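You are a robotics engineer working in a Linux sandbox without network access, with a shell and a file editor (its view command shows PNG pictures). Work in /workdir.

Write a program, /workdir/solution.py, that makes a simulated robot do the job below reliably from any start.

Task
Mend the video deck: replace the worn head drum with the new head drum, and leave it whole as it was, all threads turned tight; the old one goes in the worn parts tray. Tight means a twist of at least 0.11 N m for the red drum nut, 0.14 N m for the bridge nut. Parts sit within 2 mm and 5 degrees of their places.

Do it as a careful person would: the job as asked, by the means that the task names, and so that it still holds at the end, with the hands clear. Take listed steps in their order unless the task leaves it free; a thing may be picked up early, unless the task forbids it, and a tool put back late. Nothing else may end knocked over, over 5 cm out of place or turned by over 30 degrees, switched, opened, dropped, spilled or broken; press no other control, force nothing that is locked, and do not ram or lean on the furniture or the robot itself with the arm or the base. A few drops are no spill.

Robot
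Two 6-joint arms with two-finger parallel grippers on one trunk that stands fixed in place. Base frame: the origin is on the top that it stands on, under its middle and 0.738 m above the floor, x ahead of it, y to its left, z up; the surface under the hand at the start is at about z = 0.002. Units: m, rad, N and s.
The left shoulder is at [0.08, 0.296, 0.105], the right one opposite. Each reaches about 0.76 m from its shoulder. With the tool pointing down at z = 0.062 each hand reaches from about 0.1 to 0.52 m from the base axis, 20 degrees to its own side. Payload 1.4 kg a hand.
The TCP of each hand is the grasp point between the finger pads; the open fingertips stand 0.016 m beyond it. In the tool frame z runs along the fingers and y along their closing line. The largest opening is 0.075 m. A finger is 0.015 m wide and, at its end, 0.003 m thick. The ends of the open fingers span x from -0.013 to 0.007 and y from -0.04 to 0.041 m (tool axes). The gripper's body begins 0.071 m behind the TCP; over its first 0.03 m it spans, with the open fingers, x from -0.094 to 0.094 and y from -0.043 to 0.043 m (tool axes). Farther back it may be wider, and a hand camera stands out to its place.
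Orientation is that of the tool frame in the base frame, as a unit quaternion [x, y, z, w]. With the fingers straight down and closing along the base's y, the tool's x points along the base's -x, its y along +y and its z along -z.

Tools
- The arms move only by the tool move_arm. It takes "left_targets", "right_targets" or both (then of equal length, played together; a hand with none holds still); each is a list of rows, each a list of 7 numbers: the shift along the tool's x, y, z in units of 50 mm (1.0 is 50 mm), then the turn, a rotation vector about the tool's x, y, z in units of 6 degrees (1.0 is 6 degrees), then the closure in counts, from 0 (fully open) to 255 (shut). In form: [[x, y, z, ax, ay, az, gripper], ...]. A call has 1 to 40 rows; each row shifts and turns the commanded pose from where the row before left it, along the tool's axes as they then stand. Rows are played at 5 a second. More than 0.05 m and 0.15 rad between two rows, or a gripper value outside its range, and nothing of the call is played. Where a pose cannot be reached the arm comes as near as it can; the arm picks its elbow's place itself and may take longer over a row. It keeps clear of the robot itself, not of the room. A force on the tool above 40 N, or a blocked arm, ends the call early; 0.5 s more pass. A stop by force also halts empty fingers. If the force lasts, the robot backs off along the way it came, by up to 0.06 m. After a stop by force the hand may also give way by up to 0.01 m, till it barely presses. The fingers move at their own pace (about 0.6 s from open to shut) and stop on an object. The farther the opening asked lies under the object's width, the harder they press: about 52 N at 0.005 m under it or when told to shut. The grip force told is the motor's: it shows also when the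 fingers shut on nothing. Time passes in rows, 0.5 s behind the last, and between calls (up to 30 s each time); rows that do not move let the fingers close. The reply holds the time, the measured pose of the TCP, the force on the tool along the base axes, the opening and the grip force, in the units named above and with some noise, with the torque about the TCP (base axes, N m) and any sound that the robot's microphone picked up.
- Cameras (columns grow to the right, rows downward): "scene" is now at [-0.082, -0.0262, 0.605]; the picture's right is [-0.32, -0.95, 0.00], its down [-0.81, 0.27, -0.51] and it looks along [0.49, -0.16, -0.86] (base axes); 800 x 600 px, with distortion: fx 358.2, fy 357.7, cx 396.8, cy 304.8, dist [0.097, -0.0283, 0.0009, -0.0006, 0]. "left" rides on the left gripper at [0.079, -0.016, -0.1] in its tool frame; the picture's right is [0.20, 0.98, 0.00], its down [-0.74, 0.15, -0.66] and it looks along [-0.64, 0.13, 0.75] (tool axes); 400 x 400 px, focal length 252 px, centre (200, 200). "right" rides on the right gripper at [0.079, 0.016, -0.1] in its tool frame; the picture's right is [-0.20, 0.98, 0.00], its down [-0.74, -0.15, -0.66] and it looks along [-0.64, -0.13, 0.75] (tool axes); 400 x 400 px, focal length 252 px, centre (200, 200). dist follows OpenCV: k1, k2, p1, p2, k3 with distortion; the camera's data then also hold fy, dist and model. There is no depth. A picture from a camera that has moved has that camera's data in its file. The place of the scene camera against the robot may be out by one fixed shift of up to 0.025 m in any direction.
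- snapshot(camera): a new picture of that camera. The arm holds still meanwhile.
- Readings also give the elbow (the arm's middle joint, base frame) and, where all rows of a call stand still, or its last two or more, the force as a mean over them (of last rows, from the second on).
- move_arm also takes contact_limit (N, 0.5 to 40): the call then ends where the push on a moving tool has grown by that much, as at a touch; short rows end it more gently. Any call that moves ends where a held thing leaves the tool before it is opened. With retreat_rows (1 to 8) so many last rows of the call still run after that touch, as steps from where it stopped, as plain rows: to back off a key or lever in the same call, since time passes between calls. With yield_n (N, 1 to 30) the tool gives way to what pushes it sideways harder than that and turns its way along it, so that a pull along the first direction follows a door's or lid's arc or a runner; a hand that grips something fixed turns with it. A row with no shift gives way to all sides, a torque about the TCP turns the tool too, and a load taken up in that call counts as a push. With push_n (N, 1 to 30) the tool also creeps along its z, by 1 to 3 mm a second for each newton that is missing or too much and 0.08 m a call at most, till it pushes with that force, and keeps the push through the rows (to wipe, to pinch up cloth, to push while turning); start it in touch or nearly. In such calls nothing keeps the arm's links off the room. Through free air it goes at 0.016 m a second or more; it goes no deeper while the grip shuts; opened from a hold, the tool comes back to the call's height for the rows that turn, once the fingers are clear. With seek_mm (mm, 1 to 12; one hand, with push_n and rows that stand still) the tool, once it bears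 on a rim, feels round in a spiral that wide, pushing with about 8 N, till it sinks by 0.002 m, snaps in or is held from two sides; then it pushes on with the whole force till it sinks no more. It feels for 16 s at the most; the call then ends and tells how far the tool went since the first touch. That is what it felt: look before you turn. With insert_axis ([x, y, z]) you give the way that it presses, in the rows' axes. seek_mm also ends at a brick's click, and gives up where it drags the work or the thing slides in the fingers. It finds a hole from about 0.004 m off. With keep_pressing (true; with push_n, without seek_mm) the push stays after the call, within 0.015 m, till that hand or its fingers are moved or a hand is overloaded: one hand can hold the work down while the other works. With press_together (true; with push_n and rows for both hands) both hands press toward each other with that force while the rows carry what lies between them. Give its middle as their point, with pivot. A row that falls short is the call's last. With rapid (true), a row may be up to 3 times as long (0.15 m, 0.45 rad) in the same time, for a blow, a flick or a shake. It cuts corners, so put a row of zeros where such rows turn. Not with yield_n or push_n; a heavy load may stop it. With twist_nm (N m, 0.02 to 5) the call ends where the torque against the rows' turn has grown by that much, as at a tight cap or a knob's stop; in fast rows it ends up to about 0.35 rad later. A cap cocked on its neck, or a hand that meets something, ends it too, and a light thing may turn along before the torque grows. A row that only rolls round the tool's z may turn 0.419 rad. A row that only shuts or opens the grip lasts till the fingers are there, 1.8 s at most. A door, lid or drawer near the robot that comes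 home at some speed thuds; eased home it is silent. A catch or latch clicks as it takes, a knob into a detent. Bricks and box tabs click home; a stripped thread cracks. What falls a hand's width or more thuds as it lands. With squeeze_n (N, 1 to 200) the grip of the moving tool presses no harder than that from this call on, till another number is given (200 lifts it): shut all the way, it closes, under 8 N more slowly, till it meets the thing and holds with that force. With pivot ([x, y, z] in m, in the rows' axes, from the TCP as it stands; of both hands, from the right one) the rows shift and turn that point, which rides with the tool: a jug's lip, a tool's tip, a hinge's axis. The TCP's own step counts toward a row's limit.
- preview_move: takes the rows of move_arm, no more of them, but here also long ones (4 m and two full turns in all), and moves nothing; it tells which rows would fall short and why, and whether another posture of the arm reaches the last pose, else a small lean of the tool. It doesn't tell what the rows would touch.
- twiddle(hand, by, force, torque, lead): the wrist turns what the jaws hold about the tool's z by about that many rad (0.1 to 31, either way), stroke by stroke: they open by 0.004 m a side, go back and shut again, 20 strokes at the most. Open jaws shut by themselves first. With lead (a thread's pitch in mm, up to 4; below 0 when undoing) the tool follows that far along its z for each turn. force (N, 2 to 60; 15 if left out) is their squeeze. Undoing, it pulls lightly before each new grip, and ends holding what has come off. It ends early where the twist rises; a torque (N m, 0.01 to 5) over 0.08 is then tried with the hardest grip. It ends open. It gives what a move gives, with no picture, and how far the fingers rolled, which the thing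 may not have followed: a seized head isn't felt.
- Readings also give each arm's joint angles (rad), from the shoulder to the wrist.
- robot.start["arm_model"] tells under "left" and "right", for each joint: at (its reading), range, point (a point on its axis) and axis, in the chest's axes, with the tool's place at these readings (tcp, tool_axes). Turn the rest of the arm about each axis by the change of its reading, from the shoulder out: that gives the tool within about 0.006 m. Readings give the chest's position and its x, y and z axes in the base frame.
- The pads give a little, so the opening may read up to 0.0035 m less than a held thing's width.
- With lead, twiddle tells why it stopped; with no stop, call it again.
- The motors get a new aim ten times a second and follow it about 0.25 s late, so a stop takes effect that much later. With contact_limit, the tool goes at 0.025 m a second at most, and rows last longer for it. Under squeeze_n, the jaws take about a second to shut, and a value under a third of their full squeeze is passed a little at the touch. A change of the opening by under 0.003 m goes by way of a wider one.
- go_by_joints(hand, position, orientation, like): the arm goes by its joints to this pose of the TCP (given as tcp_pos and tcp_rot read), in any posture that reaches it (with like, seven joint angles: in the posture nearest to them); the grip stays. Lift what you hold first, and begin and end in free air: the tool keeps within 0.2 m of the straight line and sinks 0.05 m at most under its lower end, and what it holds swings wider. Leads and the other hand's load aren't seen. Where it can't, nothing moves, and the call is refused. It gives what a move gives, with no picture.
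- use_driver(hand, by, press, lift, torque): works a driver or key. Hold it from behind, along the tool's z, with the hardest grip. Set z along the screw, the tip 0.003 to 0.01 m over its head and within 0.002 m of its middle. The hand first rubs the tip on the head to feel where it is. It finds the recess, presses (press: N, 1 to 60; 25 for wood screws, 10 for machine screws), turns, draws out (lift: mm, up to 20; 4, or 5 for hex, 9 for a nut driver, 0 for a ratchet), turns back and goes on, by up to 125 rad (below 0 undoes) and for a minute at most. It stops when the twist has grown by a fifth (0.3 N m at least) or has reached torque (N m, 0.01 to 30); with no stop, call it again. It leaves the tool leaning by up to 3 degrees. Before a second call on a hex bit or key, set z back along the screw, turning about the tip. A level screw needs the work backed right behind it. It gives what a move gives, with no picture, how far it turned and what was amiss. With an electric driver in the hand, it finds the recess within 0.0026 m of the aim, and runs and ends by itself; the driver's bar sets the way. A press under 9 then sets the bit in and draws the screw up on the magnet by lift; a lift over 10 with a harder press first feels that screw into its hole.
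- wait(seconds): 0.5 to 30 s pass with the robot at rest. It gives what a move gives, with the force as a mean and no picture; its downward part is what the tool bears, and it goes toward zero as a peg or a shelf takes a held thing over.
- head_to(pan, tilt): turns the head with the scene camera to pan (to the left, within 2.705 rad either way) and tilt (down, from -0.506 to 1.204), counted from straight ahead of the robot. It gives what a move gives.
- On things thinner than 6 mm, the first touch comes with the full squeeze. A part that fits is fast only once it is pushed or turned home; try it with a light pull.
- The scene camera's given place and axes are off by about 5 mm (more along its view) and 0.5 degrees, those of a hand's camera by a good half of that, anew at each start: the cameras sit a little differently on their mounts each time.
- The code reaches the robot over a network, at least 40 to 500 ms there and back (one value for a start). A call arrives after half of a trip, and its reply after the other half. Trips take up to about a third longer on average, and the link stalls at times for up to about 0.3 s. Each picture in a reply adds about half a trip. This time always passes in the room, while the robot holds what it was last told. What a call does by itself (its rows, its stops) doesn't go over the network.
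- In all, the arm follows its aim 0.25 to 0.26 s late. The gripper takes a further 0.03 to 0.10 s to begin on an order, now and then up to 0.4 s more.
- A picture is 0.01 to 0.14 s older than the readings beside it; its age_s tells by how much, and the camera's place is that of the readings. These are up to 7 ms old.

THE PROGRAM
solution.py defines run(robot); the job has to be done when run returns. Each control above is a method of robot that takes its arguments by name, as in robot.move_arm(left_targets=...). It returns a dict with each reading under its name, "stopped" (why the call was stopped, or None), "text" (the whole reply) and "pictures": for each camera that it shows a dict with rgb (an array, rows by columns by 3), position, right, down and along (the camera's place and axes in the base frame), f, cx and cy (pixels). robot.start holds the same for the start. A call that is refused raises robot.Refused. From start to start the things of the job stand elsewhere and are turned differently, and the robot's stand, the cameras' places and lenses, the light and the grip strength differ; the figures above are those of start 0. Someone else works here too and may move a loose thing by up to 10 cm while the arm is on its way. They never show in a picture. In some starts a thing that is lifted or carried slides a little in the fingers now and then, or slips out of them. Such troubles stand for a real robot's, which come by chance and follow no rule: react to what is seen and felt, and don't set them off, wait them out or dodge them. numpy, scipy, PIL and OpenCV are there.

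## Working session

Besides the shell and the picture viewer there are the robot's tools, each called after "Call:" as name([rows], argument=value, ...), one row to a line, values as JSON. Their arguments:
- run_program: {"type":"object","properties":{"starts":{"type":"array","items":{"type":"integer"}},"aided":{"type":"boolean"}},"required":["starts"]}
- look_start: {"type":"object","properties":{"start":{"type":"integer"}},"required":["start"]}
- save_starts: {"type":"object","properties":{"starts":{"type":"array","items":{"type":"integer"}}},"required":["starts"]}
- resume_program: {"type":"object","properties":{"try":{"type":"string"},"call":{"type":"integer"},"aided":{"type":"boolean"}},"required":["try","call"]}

Start 0 reads:
time_s: 0.0
left_tcp_pos: [0.294, 0.2441, 0.1467]
left_tcp_rot: [0.0, 1.0, 0.0, -0.014]
left_ft_force: [-0.3, -0.5, 0.6]
left_wrist_torque: [0.02, 0.05, 0.02]
left_opening: 0.075
left_grasp_force: 0.0
left_joint angles: [0.195, 0.072, 0.0, 1.672, 1.426, 1.566, 0.195]
left_elbow: [0.098, 0.292, 0.3679]
right_tcp_pos: [0.3969, -0.2965, 0.1221]
right_tcp_rot: [0.0, 1.0, 0.002, -0.012]
right_ft_force: [-0.3, -1.0, -0.7]
right_wrist_torque: [-0.03, -0.01, -0.01]
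right_opening: 0.075
right_grasp_force: 0.0
right_joint angles: [0.007, 0.452, 0.0, 1.285, 1.429, 1.567, 0.007]
right_elbow: [0.195, -0.299, 0.3429]
chest position: [-0.0001, 0.0, 0.1051]
chest axes: [[1.0, 0.0, 0.0], [0.0, 1.0, 0.0], [0.0, 0.0, 1.0]]
head pan, tilt: [-0.323, 1.033]
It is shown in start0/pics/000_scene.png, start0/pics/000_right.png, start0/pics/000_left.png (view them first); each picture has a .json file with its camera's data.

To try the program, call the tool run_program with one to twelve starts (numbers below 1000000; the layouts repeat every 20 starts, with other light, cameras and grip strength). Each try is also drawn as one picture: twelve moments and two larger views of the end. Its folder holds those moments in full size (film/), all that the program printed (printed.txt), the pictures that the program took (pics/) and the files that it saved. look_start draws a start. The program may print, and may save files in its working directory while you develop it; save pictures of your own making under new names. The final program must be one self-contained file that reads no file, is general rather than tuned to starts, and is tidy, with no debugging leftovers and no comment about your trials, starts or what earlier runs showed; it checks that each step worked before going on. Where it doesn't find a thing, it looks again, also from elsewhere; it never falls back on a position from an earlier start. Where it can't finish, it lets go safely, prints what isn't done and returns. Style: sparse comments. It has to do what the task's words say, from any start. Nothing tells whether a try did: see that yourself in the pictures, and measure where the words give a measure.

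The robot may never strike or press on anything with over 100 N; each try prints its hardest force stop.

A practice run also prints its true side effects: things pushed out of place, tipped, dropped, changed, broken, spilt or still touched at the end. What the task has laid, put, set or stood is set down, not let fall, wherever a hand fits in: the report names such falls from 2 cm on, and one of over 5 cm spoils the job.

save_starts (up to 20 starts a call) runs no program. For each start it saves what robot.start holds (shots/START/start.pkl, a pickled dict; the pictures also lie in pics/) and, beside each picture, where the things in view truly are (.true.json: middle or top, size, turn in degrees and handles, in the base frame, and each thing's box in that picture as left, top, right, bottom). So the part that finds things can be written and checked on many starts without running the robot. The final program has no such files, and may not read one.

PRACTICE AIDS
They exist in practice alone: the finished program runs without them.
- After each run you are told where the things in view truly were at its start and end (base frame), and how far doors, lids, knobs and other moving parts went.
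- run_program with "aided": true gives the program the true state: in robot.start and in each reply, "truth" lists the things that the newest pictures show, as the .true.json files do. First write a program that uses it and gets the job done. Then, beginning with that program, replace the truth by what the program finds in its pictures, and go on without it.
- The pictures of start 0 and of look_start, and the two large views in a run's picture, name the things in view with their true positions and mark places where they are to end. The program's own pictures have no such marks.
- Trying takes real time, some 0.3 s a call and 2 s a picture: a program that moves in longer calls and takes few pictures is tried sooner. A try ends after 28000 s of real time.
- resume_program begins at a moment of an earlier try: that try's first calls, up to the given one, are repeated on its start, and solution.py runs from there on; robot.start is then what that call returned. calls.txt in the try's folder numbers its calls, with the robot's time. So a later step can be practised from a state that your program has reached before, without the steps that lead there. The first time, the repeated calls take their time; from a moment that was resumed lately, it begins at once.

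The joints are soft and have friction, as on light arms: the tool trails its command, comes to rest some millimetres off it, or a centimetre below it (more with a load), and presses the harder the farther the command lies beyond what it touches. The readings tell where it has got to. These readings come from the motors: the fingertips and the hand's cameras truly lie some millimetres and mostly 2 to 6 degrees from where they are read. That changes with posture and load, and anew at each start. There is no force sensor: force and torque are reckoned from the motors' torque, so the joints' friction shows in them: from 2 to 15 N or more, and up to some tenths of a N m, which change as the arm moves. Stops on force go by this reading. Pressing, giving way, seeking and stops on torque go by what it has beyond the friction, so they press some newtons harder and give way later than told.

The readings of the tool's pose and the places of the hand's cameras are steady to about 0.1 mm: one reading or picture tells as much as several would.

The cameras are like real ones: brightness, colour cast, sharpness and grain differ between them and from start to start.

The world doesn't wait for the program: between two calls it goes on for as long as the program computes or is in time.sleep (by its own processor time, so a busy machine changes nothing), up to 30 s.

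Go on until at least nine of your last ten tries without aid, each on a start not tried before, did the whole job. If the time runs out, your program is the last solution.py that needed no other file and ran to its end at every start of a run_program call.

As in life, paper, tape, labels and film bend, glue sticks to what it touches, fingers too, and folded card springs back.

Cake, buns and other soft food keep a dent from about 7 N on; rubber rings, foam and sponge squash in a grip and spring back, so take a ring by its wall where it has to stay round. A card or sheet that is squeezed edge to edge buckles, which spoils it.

```bash
cd /workdir; ls -laR . | head -50; cat start0/pics/*.json; nproc; free -g; python3 -c "import cv2, scipy, numpy; print(cv2.__version__, scipy.__version__, numpy.__version__)"
```

```text
.:
total 16
drwxr-xr-x  4 agent agent 4096 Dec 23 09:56 .
drwxr-xr-x 22 root  root  4096 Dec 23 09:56 ..
drwxr-xr-x  2 agent agent 4096 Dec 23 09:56 pics
drwxr-xr-x  3 agent agent 4096 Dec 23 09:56 start0

./pics:
total 8
drwxr-xr-x 2 agent agent 4096 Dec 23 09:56 .
drwxr-xr-x 4 agent agent 4096 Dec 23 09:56 ..

./start0:
total 12
drwxr-xr-x 3 agent agent 4096 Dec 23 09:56 .
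drwxr-xr-x 4 agent agent 4096 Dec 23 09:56 ..
drwxr-xr-x 2 agent agent 4096 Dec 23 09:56 pics

./start0/pics:
total 1152
drwxr-xr-x 2 agent agent   4096 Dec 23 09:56 .
drwxr-xr-x 3 agent agent   4096 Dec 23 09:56 ..
-rw-r--r-- 1 agent agent    198 Jan  1  1970 000_left.json
-rw-r--r-- 1 agent agent 187908 Jan  1  1970 000_left.png
-rw-r--r-- 1 agent agent    199 Jan  1  1970 000_right.json
-rw-r--r-- 1 agent agent 261735 Jan  1  1970 000_right.png
-rw-r--r-- 1 agent agent    276 Jan  1  1970 000_scene.json
-rw-r--r-- 1 agent agent 707597 Jan  1  1970 000_scene.png
{"position": [0.2191, 0.2281, 0.2492], "right": [-0.2023, 0.9793, 0.0061], "down": [0.7562, 0.1523, 0.6365], "along": [0.6223, 0.1334, -0.7713], "f": 251.5, "cx": 200.0, "cy": 200.0, "age_s": 0.021}{"position": [0.3204, -0.2814, 0.2242], "right": [0.2027, 0.9792, -0.0008], "down": [0.7537, -0.1555, 0.6385], "along": [0.6251, -0.13, -0.7696], "f": 251.5, "cx": 200.0, "cy": 200.0, "age_s": 0.043}{"position": [-0.082, -0.0262, 0.605], "right": [-0.3181, -0.9481, 0.0], "down": [-0.8142, 0.2732, -0.5123], "along": [0.4857, -0.163, -0.8588], "f": 358.2, "cx": 396.8, "cy": 304.8, "fy": 357.7, "dist": [0.097, -0.0283, 0.0009, -0.0006, 0], "model": "radial", "age_s": 0.028}2
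               total        used        free      shared  buff/cache   available
Mem:               3           0           3           0           0           3
Swap:              0           0           0
4.12.0 1.16.1 2.3.5
```

View /workdir/start0/pics/000_scene.png

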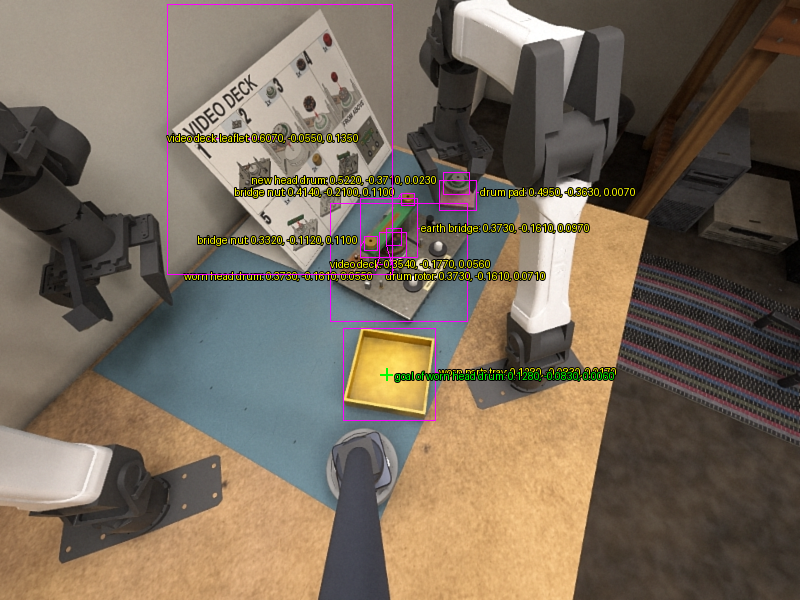

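View /workdir/start0/pics/000_right.png

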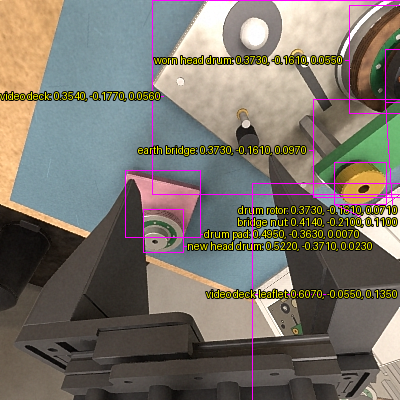

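View /workdir/start0/pics/000_left.png

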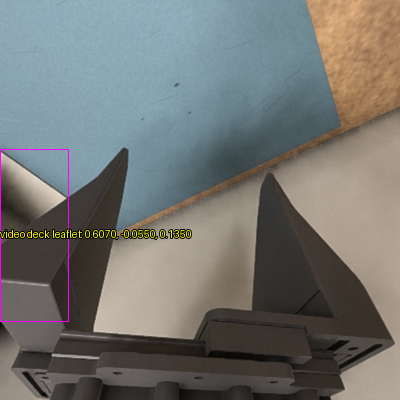

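Call:
save_starts(starts=[0,1,2,3,4,5,6,7,8,9,10,11,12,13,14,15,16,17,18,19])

```text
shots/0: start.pkl, pics/000_scene.true.json, pics/000_right.true.json, pics/000_left.true.json
shots/1: start.pkl, pics/000_scene.true.json, pics/000_right.true.json, pics/000_left.true.json
shots/2: start.pkl, pics/000_scene.true.json, pics/000_right.true.json, pics/000_left.true.json
shots/3: start.pkl, pics/000_scene.true.json, pics/000_right.true.json, pics/000_left.true.json
shots/4: start.pkl, pics/000_scene.true.json, pics/000_right.true.json, pics/000_left.true.json
shots/5: start.pkl, pics/000_scene.true.json, pics/000_right.true.json, pics/000_left.true.json
shots/6: start.pkl, pics/000_scene.true.json, pics/000_right.true.json, pics/000_left.true.json
shots/7: start.pkl, pics/000_scene.true.json, pics/000_right.true.json, pics/000_left.true.json
shots/8: start.pkl, pics/000_scene.true.json, pics/000_right.true.json, pics/000_left.true.json
shots/9: start.pkl, pics/000_scene.true.json, pics/000_right.true.json, pics/000_left.true.json
shots/10: start.pkl, pics/000_scene.true.json, pics/000_right.true.json, pics/000_left.true.json
shots/11: start.pkl, pics/000_scene.true.json, pics/000_right.true.json, pics/000_left.true.json
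shots/12: start.pkl, pics/000_scene.true.json, pics/000_right.true.json, pics/000_left.true.json
shots/13: start.pkl, pics/000_scene.true.json, pics/000_right.true.json, pics/000_left.true.json
shots/14: start.pkl, pics/000_scene.true.json, pics/000_right.true.json, pics/000_left.true.json
shots/15: start.pkl, pics/000_scene.true.json, pics/000_right.true.json, pics/000_left.true.json
shots/16: start.pkl, pics/000_scene.true.json, pics/000_right.true.json, pics/000_left.true.json
shots/17: start.pkl, pics/000_scene.true.json, pics/000_right.true.json, pics/000_left.true.json
shots/18: start.pkl, pics/000_scene.true.json, pics/000_right.true.json, pics/000_left.true.json
shots/19: start.pkl, pics/000_scene.true.json, pics/000_right.true.json, pics/000_left.true.json
```

Call:
look_start(start=1)

```text
time_s: 0.0
left_tcp_pos: [0.2978, 0.2435, 0.1276]
left_tcp_rot: [0.0, 1.0, -0.001, -0.005]
left_ft_force: [-0.6, 0.4, 0.5]
left_wrist_torque: [-0.01, 0.03, 0.0]
left_opening: 0.075
left_grasp_force: 0.1
left_joint angles: [0.195, 0.066, 0.0, 1.749, 1.337, 1.567, 0.195]
left_elbow: [0.0969, 0.293, 0.368]
right_tcp_pos: [0.398, -0.2966, 0.1211]
right_tcp_rot: [0.0, 1.0, 0.003, -0.011]
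right_ft_force: [-1.2, 0.1, -0.3]
right_wrist_torque: [0.02, 0.01, 0.02]
right_opening: 0.075
right_grasp_force: 0.2
right_joint angles: [0.007, 0.454, 0.0, 1.286, 1.424, 1.566, 0.005]
right_elbow: [0.196, -0.299, 0.3421]
chest position: [0.0, -0.0, 0.1049]
chest axes: [[1.0, 0.0, 0.0], [0.0, 1.0, 0.0], [0.0, 0.0, 1.0]]
head pan, tilt: [-0.098, 0.962]
pictures: runs/002_start1/pics/000_scene.png, runs/002_start1/pics/000_right.png, runs/002_start1/pics/000_left.png
```

```bash
cd /workdir; ls -R shots/0 runs; cat shots/0/pics/000_scene.true.json; echo; python3 -c "
import pickle,pprint
d=pickle.load(open('shots/0/start.pkl','rb'))
for k,v in d.items():
    if k=='pictures':
        for c,p in v.items(): print(c,{kk:(vv if kk!='rgb' else vv.shape) for kk,vv in p.items()})
    else: print(k,':',v)
"
```

```text
runs:
002_start1

runs/002_start1:
pics

runs/002_start1/pics:
000_left.json
000_left.png
000_right.json
000_right.png
000_scene.json
000_scene.png

shots/0:
pics
start.pkl

shots/0/pics:
000_left.json
000_left.png
000_left.true.json
000_right.json
000_right.png
000_right.true.json
000_scene.json
000_scene.png
000_scene.true.json
{"time_s": 0.0, "things": [{"name": "video deck", "centre": [0.354, -0.177, 0.056], "size": [0.24, 0.18, 0.108], "yaw": -50.0, "tilt": 0, "foot_top_z": [0.002, 0.111], "box": [330, 203, 467, 321]}, {"name": "new head drum", "centre": [0.522, -0.371, 0.023], "size": [0.062, 0.062, 0.022], "yaw": -13.0, "tilt": 0, "foot_top_z": [0.012, 0.034], "box": [443, 172, 469, 194]}, {"name": "drum rotor", "centre": [0.373, -0.161, 0.071], "size": [0.042, 0.042, 0.01], "yaw": -50.0, "tilt": 0, "foot_top_z": [0.066, 0.076], "box": [386, 228, 401, 245]}, {"name": "earth bridge", "centre": [0.373, -0.161, 0.097], "size": [0.154, 0.03, 0.012], "yaw": -50.0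, "tilt": 0, "foot_top_z": [0.091, 0.103], "box": [360, 198, 417, 257]}, {"name": "bridge nut", "centre": [0.332, -0.112, 0.11], "size": [0.022, 0.022, 0.014], "yaw": -50.0, "tilt": 0, "foot_top_z": [0.103, 0.117], "box": [364, 236, 377, 250]}, {"name": "bridge nut", "centre": [0.414, -0.21, 0.11], "size": [0.022, 0.022, 0.014], "yaw": -50.0, "tilt": 0, "foot_top_z": [0.103, 0.117], "box": [401, 193, 414, 205]}, {"name": "worn head drum", "centre": [0.373, -0.161, 0.055], "size": [0.062, 0.062, 0.022], "yaw": -50.0, "tilt": 0, "foot_top_z": [0.044, 0.066], "box": [379, 232, 406, 257]}, {"name": "worn parts tray", "top": [0.128, -0.083, 0.006], "size": [0.12, 0.12], "yaw": -28.0}, {"name": "drum pad", "centre": [0.495, -0.363, 0.007], "size": [0.078, 0.078, 0.01], "yaw": -27.0, "tilt": 0, "foot_top_z": [0.002, 0.012], "box": [439, 180, 476, 210]}, {"name": "video deck leaflet", "centre": [0.607, -0.055, 0.135], "size": [0.42, 0.193, 0.265], "yaw": -43.0, "tilt": 0, "foot_top_z": [0.002, 0.267], "box": [167, 4, 392, 274]}, {"name": "worn parts tray", "centre": [0.128, -0.083, 0.017], "size": [0.13, 0.13, 0.03], "yaw": -28.0, "tilt": 0, "foot_top_z": [0.002, 0.032], "box": [343, 328, 435, 420]}]}
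stopped : None
text : time_s: 0.0
left_tcp_pos: [0.294, 0.2441, 0.1467]
left_tcp_rot: [0.0, 1.0, 0.0, -0.014]
left_ft_force: [-0.3, -0.5, 0.6]
left_wrist_torque: [0.02, 0.05, 0.02]
left_opening: 0.075
left_grasp_force: 0.0
left_joint angles: [0.195, 0.072, 0.0, 1.672, 1.426, 1.566, 0.195]
left_elbow: [0.098, 0.292, 0.3679]
right_tcp_pos: [0.3969, -0.2965, 0.1221]
right_tcp_rot: [0.0, 1.0, 0.002, -0.012]
right_ft_force: [-0.3, -1.0, -0.7]
right_wrist_torque: [-0.03, -0.01, -0.01]
right_opening: 0.075
right_grasp_force: 0.0
right_joint angles: [0.007, 0.452, 0.0, 1.285, 1.429, 1.567, 0.007]
right_elbow: [0.195, -0.299, 0.3429]
chest position: [-0.0001, 0.0, 0.1051]
chest axes: [[1.0, 0.0, 0.0], [0.0, 1.0, 0.0], [0.0, 0.0, 1.0]]
head pan, tilt: [-0.323, 1.033]
time_s : 0.0
left_tcp_pos : [0.294, 0.2441, 0.1467]
left_tcp_rot : [0.0, 1.0, 0.0, -0.014]
left_ft_force : [-0.3, -0.5, 0.6]
left_wrist_torque : [0.02, 0.05, 0.02]
left_opening : 0.075
left_grasp_force : 0.0
left_joint angles : [0.195, 0.072, 0.0, 1.672, 1.426, 1.566, 0.195]
left_elbow : [0.098, 0.292, 0.3679]
right_tcp_pos : [0.3969, -0.2965, 0.1221]
right_tcp_rot : [0.0, 1.0, 0.002, -0.012]
right_ft_force : [-0.3, -1.0, -0.7]
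right_wrist_torque : [-0.03, -0.01, -0.01]
right_opening : 0.075
right_grasp_force : 0.0
right_joint angles : [0.007, 0.452, 0.0, 1.285, 1.429, 1.567, 0.007]
right_elbow : [0.195, -0.299, 0.3429]
chest position : [-0.0001, 0.0, 0.1051]
chest axes : [[1.0, 0.0, 0.0], [0.0, 1.0, 0.0], [0.0, 0.0, 1.0]]
head pan, tilt : [-0.323, 1.033]
scene {'position': array([-0.082 , -0.0262,  0.605 ]), 'right': array([-0.3181, -0.9481,  0.    ]), 'down': array([-0.8142,  0.2732, -0.5123]), 'along': array([ 0.4857, -0.163 , -0.8588]), 'f': 358.2, 'cx': 396.8, 'cy': 304.8, 'fy': 357.7, 'dist': array([ 0.097 , -0.0283,  0.0009, -0.0006,  0.    ]), 'model': 'radial', 'age_s': 0.028, 'rgb': (600, 800, 3)}
right {'position': array([ 0.3204, -0.2814,  0.2242]), 'right': array([ 2.027e-01,  9.792e-01, -8.000e-04]), 'down': array([ 0.7537, -0.1555,  0.6385]), 'along': array([ 0.6251, -0.13  , -0.7696]), 'f': 251.5, 'cx': 200.0, 'cy': 200.0, 'age_s': 0.043, 'rgb': (400, 400, 3)}
left {'position': array([0.2191, 0.2281, 0.2492]), 'right': array([-0.2023,  0.9793,  0.0061]), 'down': array([0.7562, 0.1523, 0.6365]), 'along': array([ 0.6223,  0.1334, -0.7713]), 'f': 251.5, 'cx': 200.0, 'cy': 200.0, 'age_s': 0.021, 'rgb': (400, 400, 3)}
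arm_model : {'left': {'at': [0.19565, 0.07086, 0.0, 1.67185, 1.42663, 1.56556, 0.1953], 'range': [[-2.58309, 3.01942], [-1.53589, 2.05949], [0.0, 0.0], [0.03491, 3.05433], [-1.53589, 1.53589], [0.03491, 3.10669], [-2.05949, 2.05949]], 'point': [[0.06, 0.3, -0.0409], [0.0796, 0.2961, 0.0], [0.0796, 0.2961, 0.0], [0.0979, 0.2925, 0.2634], [0.3448, 0.2435, 0.2806], [0.3815, 0.2363, 0.2055], [0.3418, 0.2439, 0.1713]], 'axis': [[0.0, 0.0, -1.0], [0.1945, 0.9809, 0.0], [0.0, 0.0, 0.0], [0.1945, 0.9809, 0.0], [0.1945, 0.9809, 0.0], [0.9805, -0.1944, -0.0278], [0.0283, -0.0002, 0.9996]], 'slides': [False, False, False, False, False, False, False], 'tcp': [0.2941, 0.244, 0.0416], 'tool_axes': [[-0.9996, 0.0003, 0.0283], [0.0003, 1.0, 0.0002], [-0.0283, 0.0002, -0.9996]]}, 'right': {'at': [0.00733, 0.45152, 0.0, 1.28491, 1.43012, 1.56678, 0.00716], 'range': [[-2.58309, 3.01942], [-1.53589, 2.05949], [0.0, 0.0], [0.03491, 3.05433], [-1.53589, 1.53589], [0.03491, 3.10669], [-2.05949, 2.05949]], 'point': [[0.06, -0.3, -0.0409], [0.08, -0.2998, 0.0], [0.08, -0.2998, 0.0], [0.1952, -0.299, 0.2376], [0.4467, -0.2972, 0.2564], [0.4844, -0.2969, 0.1814], [0.444, -0.2971, 0.1471]], 'axis': [[0.0, 0.0, 1.0], [-0.0073, 1.0, 0.0], [0.0, 0.0, 0.0], [-0.0073, 1.0, 0.0], [-0.0073, 1.0, 0.0], [-0.9997, -0.0073, 0.025], [-0.025, 0.0038, -0.9997]], 'slides': [False, False, False, False, False, False, False], 'tcp': [0.3967, -0.2966, 0.0172], 'tool_axes': [[-0.9997, -0.0001, 0.025], [0.0, 1.0, 0.0038], [-0.025, 0.0038, -0.9997]]}}
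```

View /workdir/runs/002_start1/pics/000_scene.png

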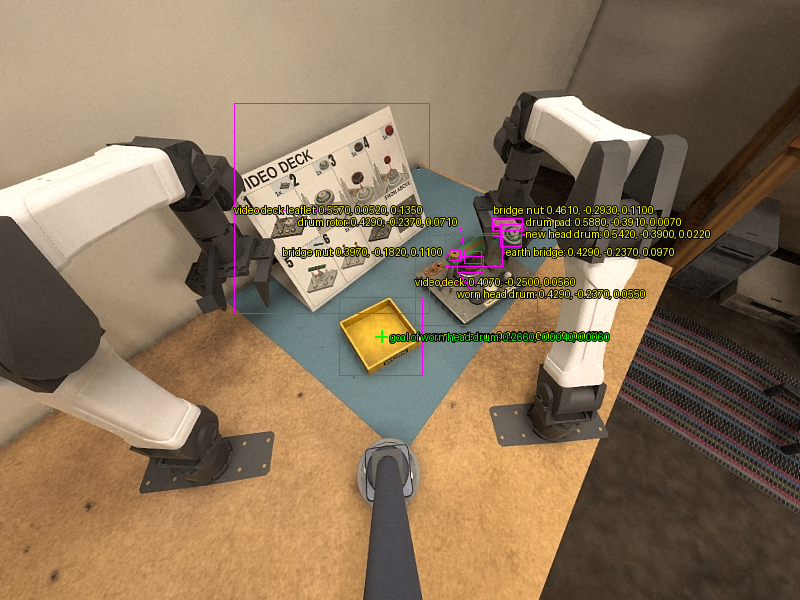

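```bash
cd /workdir; cat > summ.py <<'E'
import json,pickle,numpy as np,cv2
for s in range(20):
    th={}
    for c in ['scene','right','left']:
        for t in json.load(open(f'shots/{s}/pics/000_{c}.true.json'))['things']:
            if 'centre' in t: th[(t['name'],tuple(t['centre']))]=t
    d=pickle.load(open(f'shots/{s}/start.pkl','rb'))
    print('==',s,'L',d['left_tcp_pos'],'R',d['right_tcp_pos'],'f',d['pictures']['scene']['f'],d['pictures']['right']['f'],d['pictures']['scene']['position'], d['head pan, tilt'])
    for k,t in th.items():
        print('   ',t['name'],t['centre'],t['size'],t['yaw'],t['tilt'])
E
python3 summ.py | cut -c1-200 | grep -v "rotor\|worn head"| head -200
```

```text
== 0 L [0.294, 0.2441, 0.1467] R [0.3969, -0.2965, 0.1221] f 358.2 251.5 [-0.082  -0.0262  0.605 ] [-0.323, 1.033]
    video deck [0.354, -0.177, 0.056] [0.24, 0.18, 0.108] -50.0 0
    new head drum [0.522, -0.371, 0.023] [0.062, 0.062, 0.022] -13.0 0
    earth bridge [0.373, -0.161, 0.097] [0.154, 0.03, 0.012] -50.0 0
    bridge nut [0.332, -0.112, 0.11] [0.022, 0.022, 0.014] -50.0 0
    bridge nut [0.414, -0.21, 0.11] [0.022, 0.022, 0.014] -50.0 0
    drum pad [0.495, -0.363, 0.007] [0.078, 0.078, 0.01] -27.0 0
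    video deck leaflet [0.607, -0.055, 0.135] [0.42, 0.193, 0.265] -43.0 0
    worn parts tray [0.128, -0.083, 0.017] [0.13, 0.13, 0.03] -28.0 0
== 1 L [0.2978, 0.2435, 0.1276] R [0.398, -0.2966, 0.1211] f 300.7 251.5 [-0.0721 -0.0086  0.6111] [-0.098, 0.962]
    video deck [0.407, -0.25, 0.056] [0.24, 0.18, 0.108] -60.0 0
    new head drum [0.542, -0.39, 0.022] [0.062, 0.062, 0.022] -114.0 17
    earth bridge [0.429, -0.237, 0.097] [0.154, 0.03, 0.012] -60.0 0
    red drum nut [0.429, -0.237, 0.083] [0.024, 0.024, 0.014] -60.0 0
    bridge nut [0.397, -0.182, 0.11] [0.022, 0.022, 0.014] -60.0 0
    bridge nut [0.461, -0.293, 0.11] [0.022, 0.022, 0.014] -60.0 0
    drum pad [0.588, -0.391, 0.007] [0.078, 0.078, 0.01] -74.0 0
    worn parts tray [0.266, -0.004, 0.017] [0.13, 0.13, 0.03] -64.0 0
    video deck leaflet [0.557, 0.052, 0.135] [0.42, 0.193, 0.265] -49.0 0
== 2 L [0.2974, 0.2437, 0.1358] R [0.3982, -0.2962, 0.1216] f 361.8 251.5 [-0.0807 -0.0369  0.6102] [-0.435, 0.972]
    video deck [0.396, -0.248, 0.056] [0.24, 0.18, 0.108] -58.0 0
    new head drum [0.337, -0.454, 0.011] [0.062, 0.062, 0.022] 13.0 0
    earth bridge [0.417, -0.235, 0.097] [0.154, 0.03, 0.012] -58.0 0
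    red drum nut [0.417, -0.235, 0.083] [0.024, 0.024, 0.014] -58.0 0
    bridge nut [0.383, -0.18, 0.11] [0.022, 0.022, 0.014] -58.0 0
    bridge nut [0.451, -0.289, 0.11] [0.022, 0.022, 0.014] -58.0 0
    drum pad [0.552, -0.413, 0.007] [0.078, 0.078, 0.01] -45.0 0
    video deck leaflet [0.642, -0.137, 0.135] [0.42, 0.193, 0.265] -40.0 0
    worn parts tray [0.26, -0.028, 0.017] [0.13, 0.13, 0.03] -60.0 0
== 3 L [0.2976, 0.2426, 0.122] R [0.3972, -0.2965, 0.122] f 293.6 251.5 [-0.0803 -0.0081  0.6032] [-0.101, 1.056]
    video deck [0.413, -0.254, 0.056] [0.24, 0.18, 0.108] -34.0 0
    new head drum [0.704, -0.327, 0.019] [0.062, 0.062, 0.022] 38.0 11
    earth bridge [0.427, -0.233, 0.097] [0.154, 0.03, 0.012] -34.0 0
    red drum nut [0.427, -0.233, 0.083] [0.024, 0.024, 0.014] -34.0 0
    bridge nut [0.374, -0.198, 0.11] [0.022, 0.022, 0.014] -34.0 0
    bridge nut [0.48, -0.269, 0.11] [0.022, 0.022, 0.014] -34.0 0
    drum pad [0.641, -0.32, 0.007] [0.078, 0.078, 0.01] -17.0 0
    worn parts tray [0.227, -0.09, 0.017] [0.13, 0.13, 0.03] -70.0 0
    video deck leaflet [0.617, -0.013, 0.135] [0.42, 0.193, 0.265] -49.0 0
== 4 L [0.2978, 0.2432, 0.1302] R [0.3969, -0.2971, 0.1217] f 384.3 251.5 [-0.0786 -0.0255  0.608 ] [-0.304, 0.998]
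    video deck [0.42, -0.255, 0.056] [0.24, 0.18, 0.108] -51.0 0
    new head drum [0.498, -0.531, 0.013] [0.062, 0.062, 0.022] -160.0 0
    earth bridge [0.439, -0.239, 0.097] [0.154, 0.03, 0.012] -51.0 0
    red drum nut [0.439, -0.239, 0.083] [0.024, 0.024, 0.014] -51.0 0
    bridge nut [0.399, -0.189, 0.11] [0.022, 0.022, 0.014] -51.0 0
    bridge nut [0.479, -0.289, 0.11] [0.022, 0.022, 0.014] -51.0 0
    drum pad [0.552, -0.413, 0.007] [0.078, 0.078, 0.01] -45.0 0
    worn parts tray [0.289, 0.007, 0.017] [0.13, 0.13, 0.03] -28.0 0
    video deck leaflet [0.671, -0.142, 0.135] [0.42, 0.193, 0.265] -48.0 0
== 5 L [0.2983, 0.2432, 0.1279] R [0.3932, -0.2966, 0.1253] f 404.9 251.5 [-0.0819 -0.0269  0.6054] [-0.332, 1.028]
    video deck [0.412, -0.239, 0.056] [0.24, 0.18, 0.108] -52.0 0
    new head drum [0.658, -0.338, 0.013] [0.062, 0.062, 0.022] 59.0 0
    earth bridge [0.432, -0.224, 0.097] [0.154, 0.03, 0.012] -52.0 0
    red drum nut [0.432, -0.224, 0.083] [0.024, 0.024, 0.014] -52.0 0
    bridge nut [0.393, -0.173, 0.11] [0.022, 0.022, 0.014] -52.0 0
    bridge nut [0.471, -0.275, 0.11] [0.022, 0.022, 0.014] -52.0 0
    drum pad [0.552, -0.413, 0.007] [0.078, 0.078, 0.01] -45.0 0
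    video deck leaflet [0.563, -0.037, 0.135] [0.42, 0.193, 0.265] -42.0 0
    worn parts tray [0.2, -0.088, 0.017] [0.13, 0.13, 0.03] -15.0 0
== 6 L [0.3001, 0.2425, 0.293] R [0.3968, -0.2965, 0.1219] f 289.8 251.5 [-0.0714 -0.0375  0.6204] [-0.4, 0.86]
    video deck [0.385, -0.245, 0.056] [0.24, 0.18, 0.108] -41.0 0
    new head drum [0.537, -0.407, 0.019] [0.062, 0.062, 0.022] 132.0 11
    earth bridge [0.402, -0.226, 0.097] [0.154, 0.03, 0.012] -41.0 0
    red drum nut [0.402, -0.226, 0.083] [0.024, 0.024, 0.014] -41.0 0
    bridge nut [0.353, -0.184, 0.11] [0.022, 0.022, 0.014] -41.0 0
    bridge nut [0.45, -0.268, 0.11] [0.022, 0.022, 0.014] -41.0 0
    drum pad [0.57, -0.352, 0.007] [0.078, 0.078, 0.01] -42.0 0
    worn parts tray [0.216, -0.06, 0.017] [0.13, 0.13, 0.03] -35.0 0
    video deck leaflet [0.508, 0.021, 0.135] [0.42, 0.193, 0.265] -53.0 0
== 7 L [0.2981, 0.2434, 0.1204] R [0.3968, -0.2968, 0.122] f 357.6 251.5 [-0.0713 -0.0352  0.6194] [-0.377, 0.871]
    video deck [0.424, -0.238, 0.056] [0.24, 0.18, 0.108] -71.0 0
    new head drum [0.385, -0.516, 0.011] [0.062, 0.062, 0.022] 176.0 0
    earth bridge [0.447, -0.229, 0.097] [0.154, 0.03, 0.012] -71.0 0
    red drum nut [0.447, -0.229, 0.083] [0.024, 0.024, 0.014] -71.0 0
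    bridge nut [0.426, -0.169, 0.11] [0.022, 0.022, 0.014] -71.0 0
    bridge nut [0.468, -0.29, 0.11] [0.022, 0.022, 0.014] -71.0 0
    drum pad [0.552, -0.413, 0.007] [0.078, 0.078, 0.01] -45.0 0
    worn parts tray [0.243, -0.077, 0.017] [0.13, 0.13, 0.03] -50.0 0
    video deck leaflet [0.592, -0.053, 0.135] [0.42, 0.193, 0.265] -44.0 0
== 8 L [0.3872, 0.2203, 0.1251] R [0.3968, -0.2968, 0.1219] f 295.1 251.5 [-0.071  -0.0462  0.626 ] [-0.478, 0.805]
    video deck [0.42, -0.242, 0.056] [0.24, 0.18, 0.108] -70.0 0
    earth bridge [0.443, -0.234, 0.097] [0.154, 0.03, 0.012] -70.0 0
    red drum nut [0.443, -0.234, 0.083] [0.024, 0.024, 0.014] -70.0 0
    bridge nut [0.422, -0.173, 0.11] [0.022, 0.022, 0.014] -70.0 0
    bridge nut [0.465, -0.294, 0.11] [0.022, 0.022, 0.014] -70.0 0
    drum pad [0.562, -0.417, 0.007] [0.078, 0.078, 0.01] -47.0 0
    worn parts tray [0.256, -0.063, 0.017] [0.13, 0.13, 0.03] -31.0 0
    video deck leaflet [0.576, -0.013, 0.135] [0.42, 0.193, 0.265] -42.0 0
== 9 L [0.2974, 0.2435, 0.1278] R [0.392, -0.3167, 0.1262] f 377.4 251.5 [-0.0782 -0.0359  0.6122] [-0.414, 0.949]
    video deck [0.368, -0.225, 0.056] [0.24, 0.18, 0.108] -67.0 0
    new head drum [0.605, -0.332, 0.022] [0.062, 0.062, 0.022] -149.0 17
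    earth bridge [0.391, -0.216, 0.097] [0.154, 0.03, 0.012] -67.0 0
    red drum nut [0.391, -0.216, 0.083] [0.024, 0.024, 0.014] -67.0 0
    bridge nut [0.367, -0.157, 0.11] [0.022, 0.022, 0.014] -67.0 0
    bridge nut [0.416, -0.275, 0.11] [0.022, 0.022, 0.014] -68.0 0
    drum pad [0.565, -0.354, 0.007] [0.078, 0.078, 0.01] -59.0 0
    video deck leaflet [0.606, -0.095, 0.135] [0.42, 0.193, 0.265] -43.0 0
    worn parts tray [0.188, -0.057, 0.017] [0.13, 0.13, 0.03] -35.0 0
== 10 L [0.2977, 0.243, 0.1312] R [0.3043, -0.2972, 0.1259] f 371.0 251.5 [-0.0899 -0.0496  0.6085] [-0.616, 0.991]
    video deck [0.325, -0.251, 0.056] [0.24, 0.18, 0.108] -34.0 0
    new head drum [0.477, -0.433, 0.018] [0.062, 0.062, 0.022] -13.0 10
    earth bridge [0.339, -0.23, 0.097] [0.154, 0.03, 0.012] -34.0 0
    red drum nut [0.339, -0.23, 0.083] [0.024, 0.024, 0.014] -34.0 0
    bridge nut [0.286, -0.194, 0.11] [0.022, 0.022, 0.014] -34.0 0
    bridge nut [0.392, -0.266, 0.11] [0.022, 0.022, 0.014] -34.0 0
    drum pad [0.516, -0.377, 0.007] [0.078, 0.078, 0.01] -45.0 0
    worn parts tray [0.192, -0.072, 0.017] [0.13, 0.13, 0.03] -45.0 0
    video deck leaflet [0.606, -0.056, 0.135] [0.42, 0.193, 0.265] -43.0 0
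== 11 L [0.2975, 0.243, 0.1247] R [0.3971, -0.2966, 0.1213] f 327.9 251.5 [-0.085  -0.0487  0.6122] [-0.576, 0.949]
    video deck [0.402, -0.188, 0.056] [0.24, 0.18, 0.108] -45.0 0
    new head drum [0.579, -0.315, 0.023] [0.062, 0.062, 0.022] -26.0 0
    earth bridge [0.419, -0.17, 0.097] [0.154, 0.03, 0.012] -45.0 0
    red drum nut [0.419, -0.17, 0.083] [0.024, 0.024, 0.014] -45.0 0
    bridge nut [0.374, -0.125, 0.11] [0.022, 0.022, 0.014] -45.0 0
    bridge nut [0.465, -0.215, 0.11] [0.022, 0.022, 0.014] -45.0 0
    drum pad [0.546, -0.317, 0.007] [0.078, 0.078, 0.01] -52.0 0
    video deck leaflet [0.583, -0.047, 0.135] [0.42, 0.193, 0.265] -43.0 0
    worn parts tray [0.153, -0.071, 0.017] [0.13, 0.13, 0.03] -41.0 0
== 12 L [0.297, 0.2436, 0.123] R [0.3963, -0.2972, 0.1261] f 305.1 251.5 [-0.0844 -0.0476  0.6122] [-0.562, 0.949]
    video deck [0.357, -0.228, 0.056] [0.24, 0.18, 0.108] -44.0 0
    new head drum [0.559, -0.393, 0.023] [0.062, 0.062, 0.022] 141.0 0
    earth bridge [0.375, -0.21, 0.097] [0.154, 0.03, 0.012] -44.0 0
    red drum nut [0.375, -0.21, 0.083] [0.024, 0.024, 0.014] -44.0 0
    bridge nut [0.329, -0.166, 0.11] [0.022, 0.022, 0.014] -44.0 0
    bridge nut [0.421, -0.255, 0.11] [0.022, 0.022, 0.014] -44.0 0
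    drum pad [0.529, -0.364, 0.007] [0.078, 0.078, 0.01] -75.0 0
    video deck leaflet [0.496, -0.009, 0.135] [0.42, 0.193, 0.265] -34.0 0
    worn parts tray [0.181, -0.027, 0.017] [0.13, 0.13, 0.03] -28.0 0
== 13 L [0.2984, 0.2433, 0.1219] R [0.3942, -0.294, 0.1264] f 299.1 251.5 [-0.102  -0.0622  0.6076] [-0.82, 1.0]
    video deck [0.347, -0.277, 0.056] [0.24, 0.18, 0.108] -34.0 0
    new head drum [0.485, -0.472, 0.013] [0.062, 0.062, 0.022] -137.0 0
    earth bridge [0.361, -0.256, 0.097] [0.154, 0.03, 0.012] -34.0 0
    bridge nut [0.308, -0.22, 0.11] [0.022, 0.022, 0.014] -34.0 0
    bridge nut [0.414, -0.293, 0.11] [0.022, 0.022, 0.014] -35.0 0
    drum pad [0.516, -0.378, 0.007] [0.078, 0.078, 0.01] -45.0 0
    video deck leaflet [0.514, -0.044, 0.135] [0.42, 0.193, 0.265] -38.0 0
    worn parts tray [0.135, -0.125, 0.017] [0.13, 0.13, 0.03] -57.0 0
== 14 L [0.298, 0.2434, 0.1277] R [0.3976, -0.2968, 0.1219] f 299.2 251.5 [-0.0837 -0.0288  0.6044] [-0.36, 1.04]
    video deck [0.43, -0.251, 0.056] [0.24, 0.18, 0.108] -32.0 0
    new head drum [0.403, -0.519, 0.011] [0.062, 0.062, 0.022] -167.0 0
    earth bridge [0.444, -0.23, 0.097] [0.154, 0.03, 0.012] -32.0 0
    bridge nut [0.39, -0.196, 0.11] [0.022, 0.022, 0.014] -32.0 0
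    bridge nut [0.498, -0.265, 0.11] [0.022, 0.022, 0.014] -32.0 0
    drum pad [0.552, -0.413, 0.007] [0.078, 0.078, 0.01] -45.0 0
    worn parts tray [0.233, -0.124, 0.017] [0.13, 0.13, 0.03] -48.0 0
    video deck leaflet [0.558, -0.031, 0.135] [0.42, 0.193, 0.265] -44.0 0
== 15 L [0.2979, 0.2434, 0.1274] R [0.3942, -0.2966, 0.1263] f 322.9 251.5 [-0.0815 -0.0091  0.6022] [-0.115, 1.068]
    video deck [0.415, -0.253, 0.056] [0.24, 0.18, 0.108] -33.0 0
    new head drum [0.643, -0.369, 0.013] [0.062, 0.062, 0.022] -141.0 0
    earth bridge [0.429, -0.232, 0.097] [0.154, 0.03, 0.012] -33.0 0
    red drum nut [0.428, -0.232, 0.083] [0.024, 0.024, 0.014] -33.0 0
    bridge nut [0.375, -0.198, 0.11] [0.022, 0.022, 0.014] -33.0 0
    bridge nut [0.482, -0.267, 0.11] [0.022, 0.022, 0.014] -33.0 0
    drum pad [0.552, -0.413, 0.007] [0.078, 0.078, 0.01] -45.0 0
    video deck leaflet [0.61, -0.104, 0.135] [0.42, 0.193, 0.265] -41.0 0
    worn parts tray [0.185, -0.122, 0.017] [0.13, 0.13, 0.03] -51.0 0
== 16 L [0.2977, 0.2439, 0.1359] R [0.3974, -0.2964, 0.1218] f 331.8 251.5 [-0.0744 -0.0218  0.6111] [-0.25, 0.962]
    video deck [0.367, -0.21, 0.056] [0.24, 0.18, 0.108] -44.0 0
    new head drum [0.361, -0.459, 0.012] [0.062, 0.062, 0.022] -65.0 2
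    earth bridge [0.385, -0.192, 0.097] [0.154, 0.03, 0.012] -44.0 0
    red drum nut [0.385, -0.192, 0.083] [0.024, 0.024, 0.014] -44.0 0
    bridge nut [0.339, -0.147, 0.11] [0.022, 0.022, 0.014] -44.0 0
    bridge nut [0.431, -0.236, 0.11] [0.022, 0.022, 0.014] -44.0 0
    drum pad [0.516, -0.378, 0.007] [0.078, 0.078, 0.01] -45.0 0
    video deck leaflet [0.618, -0.132, 0.135] [0.42, 0.193, 0.265] -48.0 0
    worn parts tray [0.164, -0.067, 0.017] [0.13, 0.13, 0.03] -63.0 0
== 17 L [0.298, 0.2431, 0.1242] R [0.3962, -0.2962, 0.1219] f 298.3 251.5 [-0.0656 -0.0346  0.6264] [-0.351, 0.799]
    video deck [0.403, -0.225, 0.056] [0.24, 0.18, 0.108] -46.0 0
    new head drum [0.521, -0.461, 0.023] [0.062, 0.062, 0.022] -146.0 0
    earth bridge [0.421, -0.208, 0.097] [0.154, 0.03, 0.012] -46.0 0
    red drum nut [0.421, -0.208, 0.083] [0.024, 0.024, 0.014] -46.0 0
    bridge nut [0.376, -0.161, 0.11] [0.022, 0.022, 0.014] -46.0 0
    bridge nut [0.465, -0.254, 0.11] [0.022, 0.022, 0.014] -46.0 0
    drum pad [0.513, -0.425, 0.007] [0.078, 0.078, 0.01] -56.0 0
    worn parts tray [0.281, -0.019, 0.017] [0.13, 0.13, 0.03] -47.0 0
    video deck leaflet [0.53, 0.018, 0.135] [0.42, 0.193, 0.265] -42.0 0
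== 18 L [0.299, 0.2432, 0.1193] R [0.3962, -0.2968, 0.1225] f 310.0 251.5 [-0.0784 -0.0059  0.6046] [-0.072, 1.037]
    video deck [0.386, -0.216, 0.056] [0.24, 0.18, 0.108] -45.0 0
    new head drum [0.55, -0.308, 0.023] [0.062, 0.062, 0.022] 77.0 0
    earth bridge [0.404, -0.199, 0.097] [0.154, 0.03, 0.012] -45.0 0
    red drum nut [0.404, -0.199, 0.083] [0.024, 0.024, 0.014] -45.0 0
    bridge nut [0.359, -0.153, 0.11] [0.022, 0.022, 0.014] -45.0 0
    bridge nut [0.449, -0.244, 0.11] [0.022, 0.022, 0.014] -45.0 0
    drum pad [0.568, -0.286, 0.007] [0.078, 0.078, 0.01] -45.0 0
    worn parts tray [0.198, -0.052, 0.017] [0.13, 0.13, 0.03] -39.0 0
    video deck leaflet [0.542, 0.012, 0.135] [0.42, 0.193, 0.265] -50.0 0
== 19 L [0.387, 0.221, 0.1278] R [0.398, -0.2966, 0.1218] f 320.0 251.5 [-0.0867 -0.0554  0.615 ] [-0.648, 0.918]
    video deck [0.435, -0.231, 0.056] [0.24, 0.18, 0.108] -52.0 0
    new head drum [0.505, -0.517, 0.013] [0.062, 0.062, 0.022] 129.0 3
    earth bridge [0.454, -0.216, 0.097] [0.154, 0.03, 0.012] -52.0 0
    red drum nut [0.454, -0.216, 0.083] [0.024, 0.024, 0.014] -52.0 0
    bridge nut [0.415, -0.165, 0.11] [0.022, 0.022, 0.014] -52.0 0
    bridge nut [0.493, -0.267, 0.11] [0.022, 0.022, 0.014] -52.0 0
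    drum pad [0.587, -0.378, 0.007] [0.078, 0.078, 0.01] -45.0 0
    worn parts tray [0.263, -0.074, 0.017] [0.13, 0.13, 0.03] -63.0 0
    video deck leaflet [0.603, -0.039, 0.135] [0.42, 0.193, 0.265] -39.0 0
```

```bash
cd /workdir; mkdir -p v; python3 -c "
import cv2,numpy as np
for k in range(2):
    ims=[cv2.resize(cv2.imread(f'shots/{s}/pics/000_scene.png'),(480,360),interpolation=cv2.INTER_AREA) for s in range(k*10,k*10+10)]+[np.zeros((360,480,3),np.uint8)]*2
    cv2.imwrite(f'v/m{k}.png',np.vstack([np.hstack(ims[i*4:i*4+4]) for i in range(3)]))
"
```

```text
(no output)
```

View /workdir/v/m0.png

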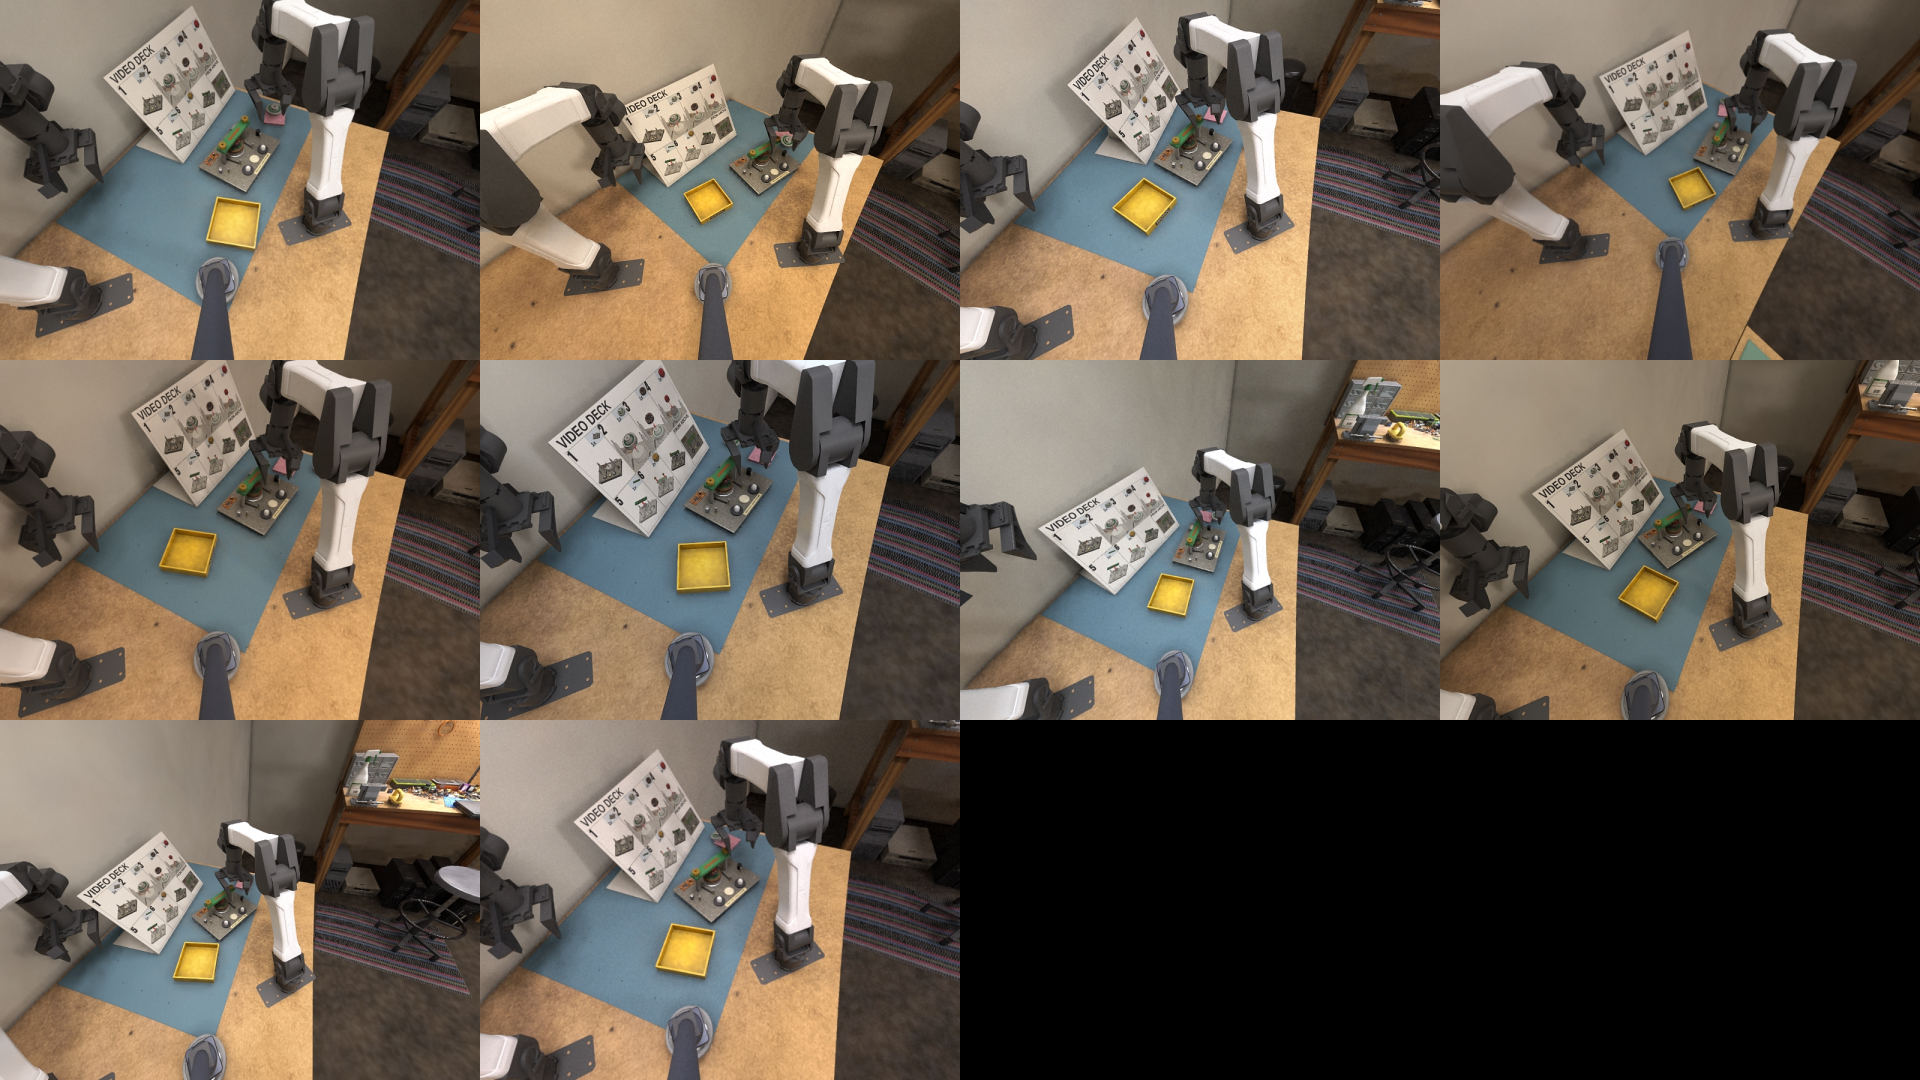

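```bash
cd /workdir; python3 -c "
import cv2,numpy as np
im=cv2.imread('shots/5/pics/000_scene.png')
cv2.imwrite('v/a.png',cv2.resize(im[0:330,100:520],None,fx=3.5,fy=3.5,interpolation=cv2.INTER_CUBIC))
ims=[cv2.imread(f'shots/{s}/pics/000_right.png') for s in range(20)]
cv2.imwrite('v/b.png',np.vstack([np.hstack(ims[i*5:i*5+5]) for i in range(4)]))
"
```

```text
(no output)
```

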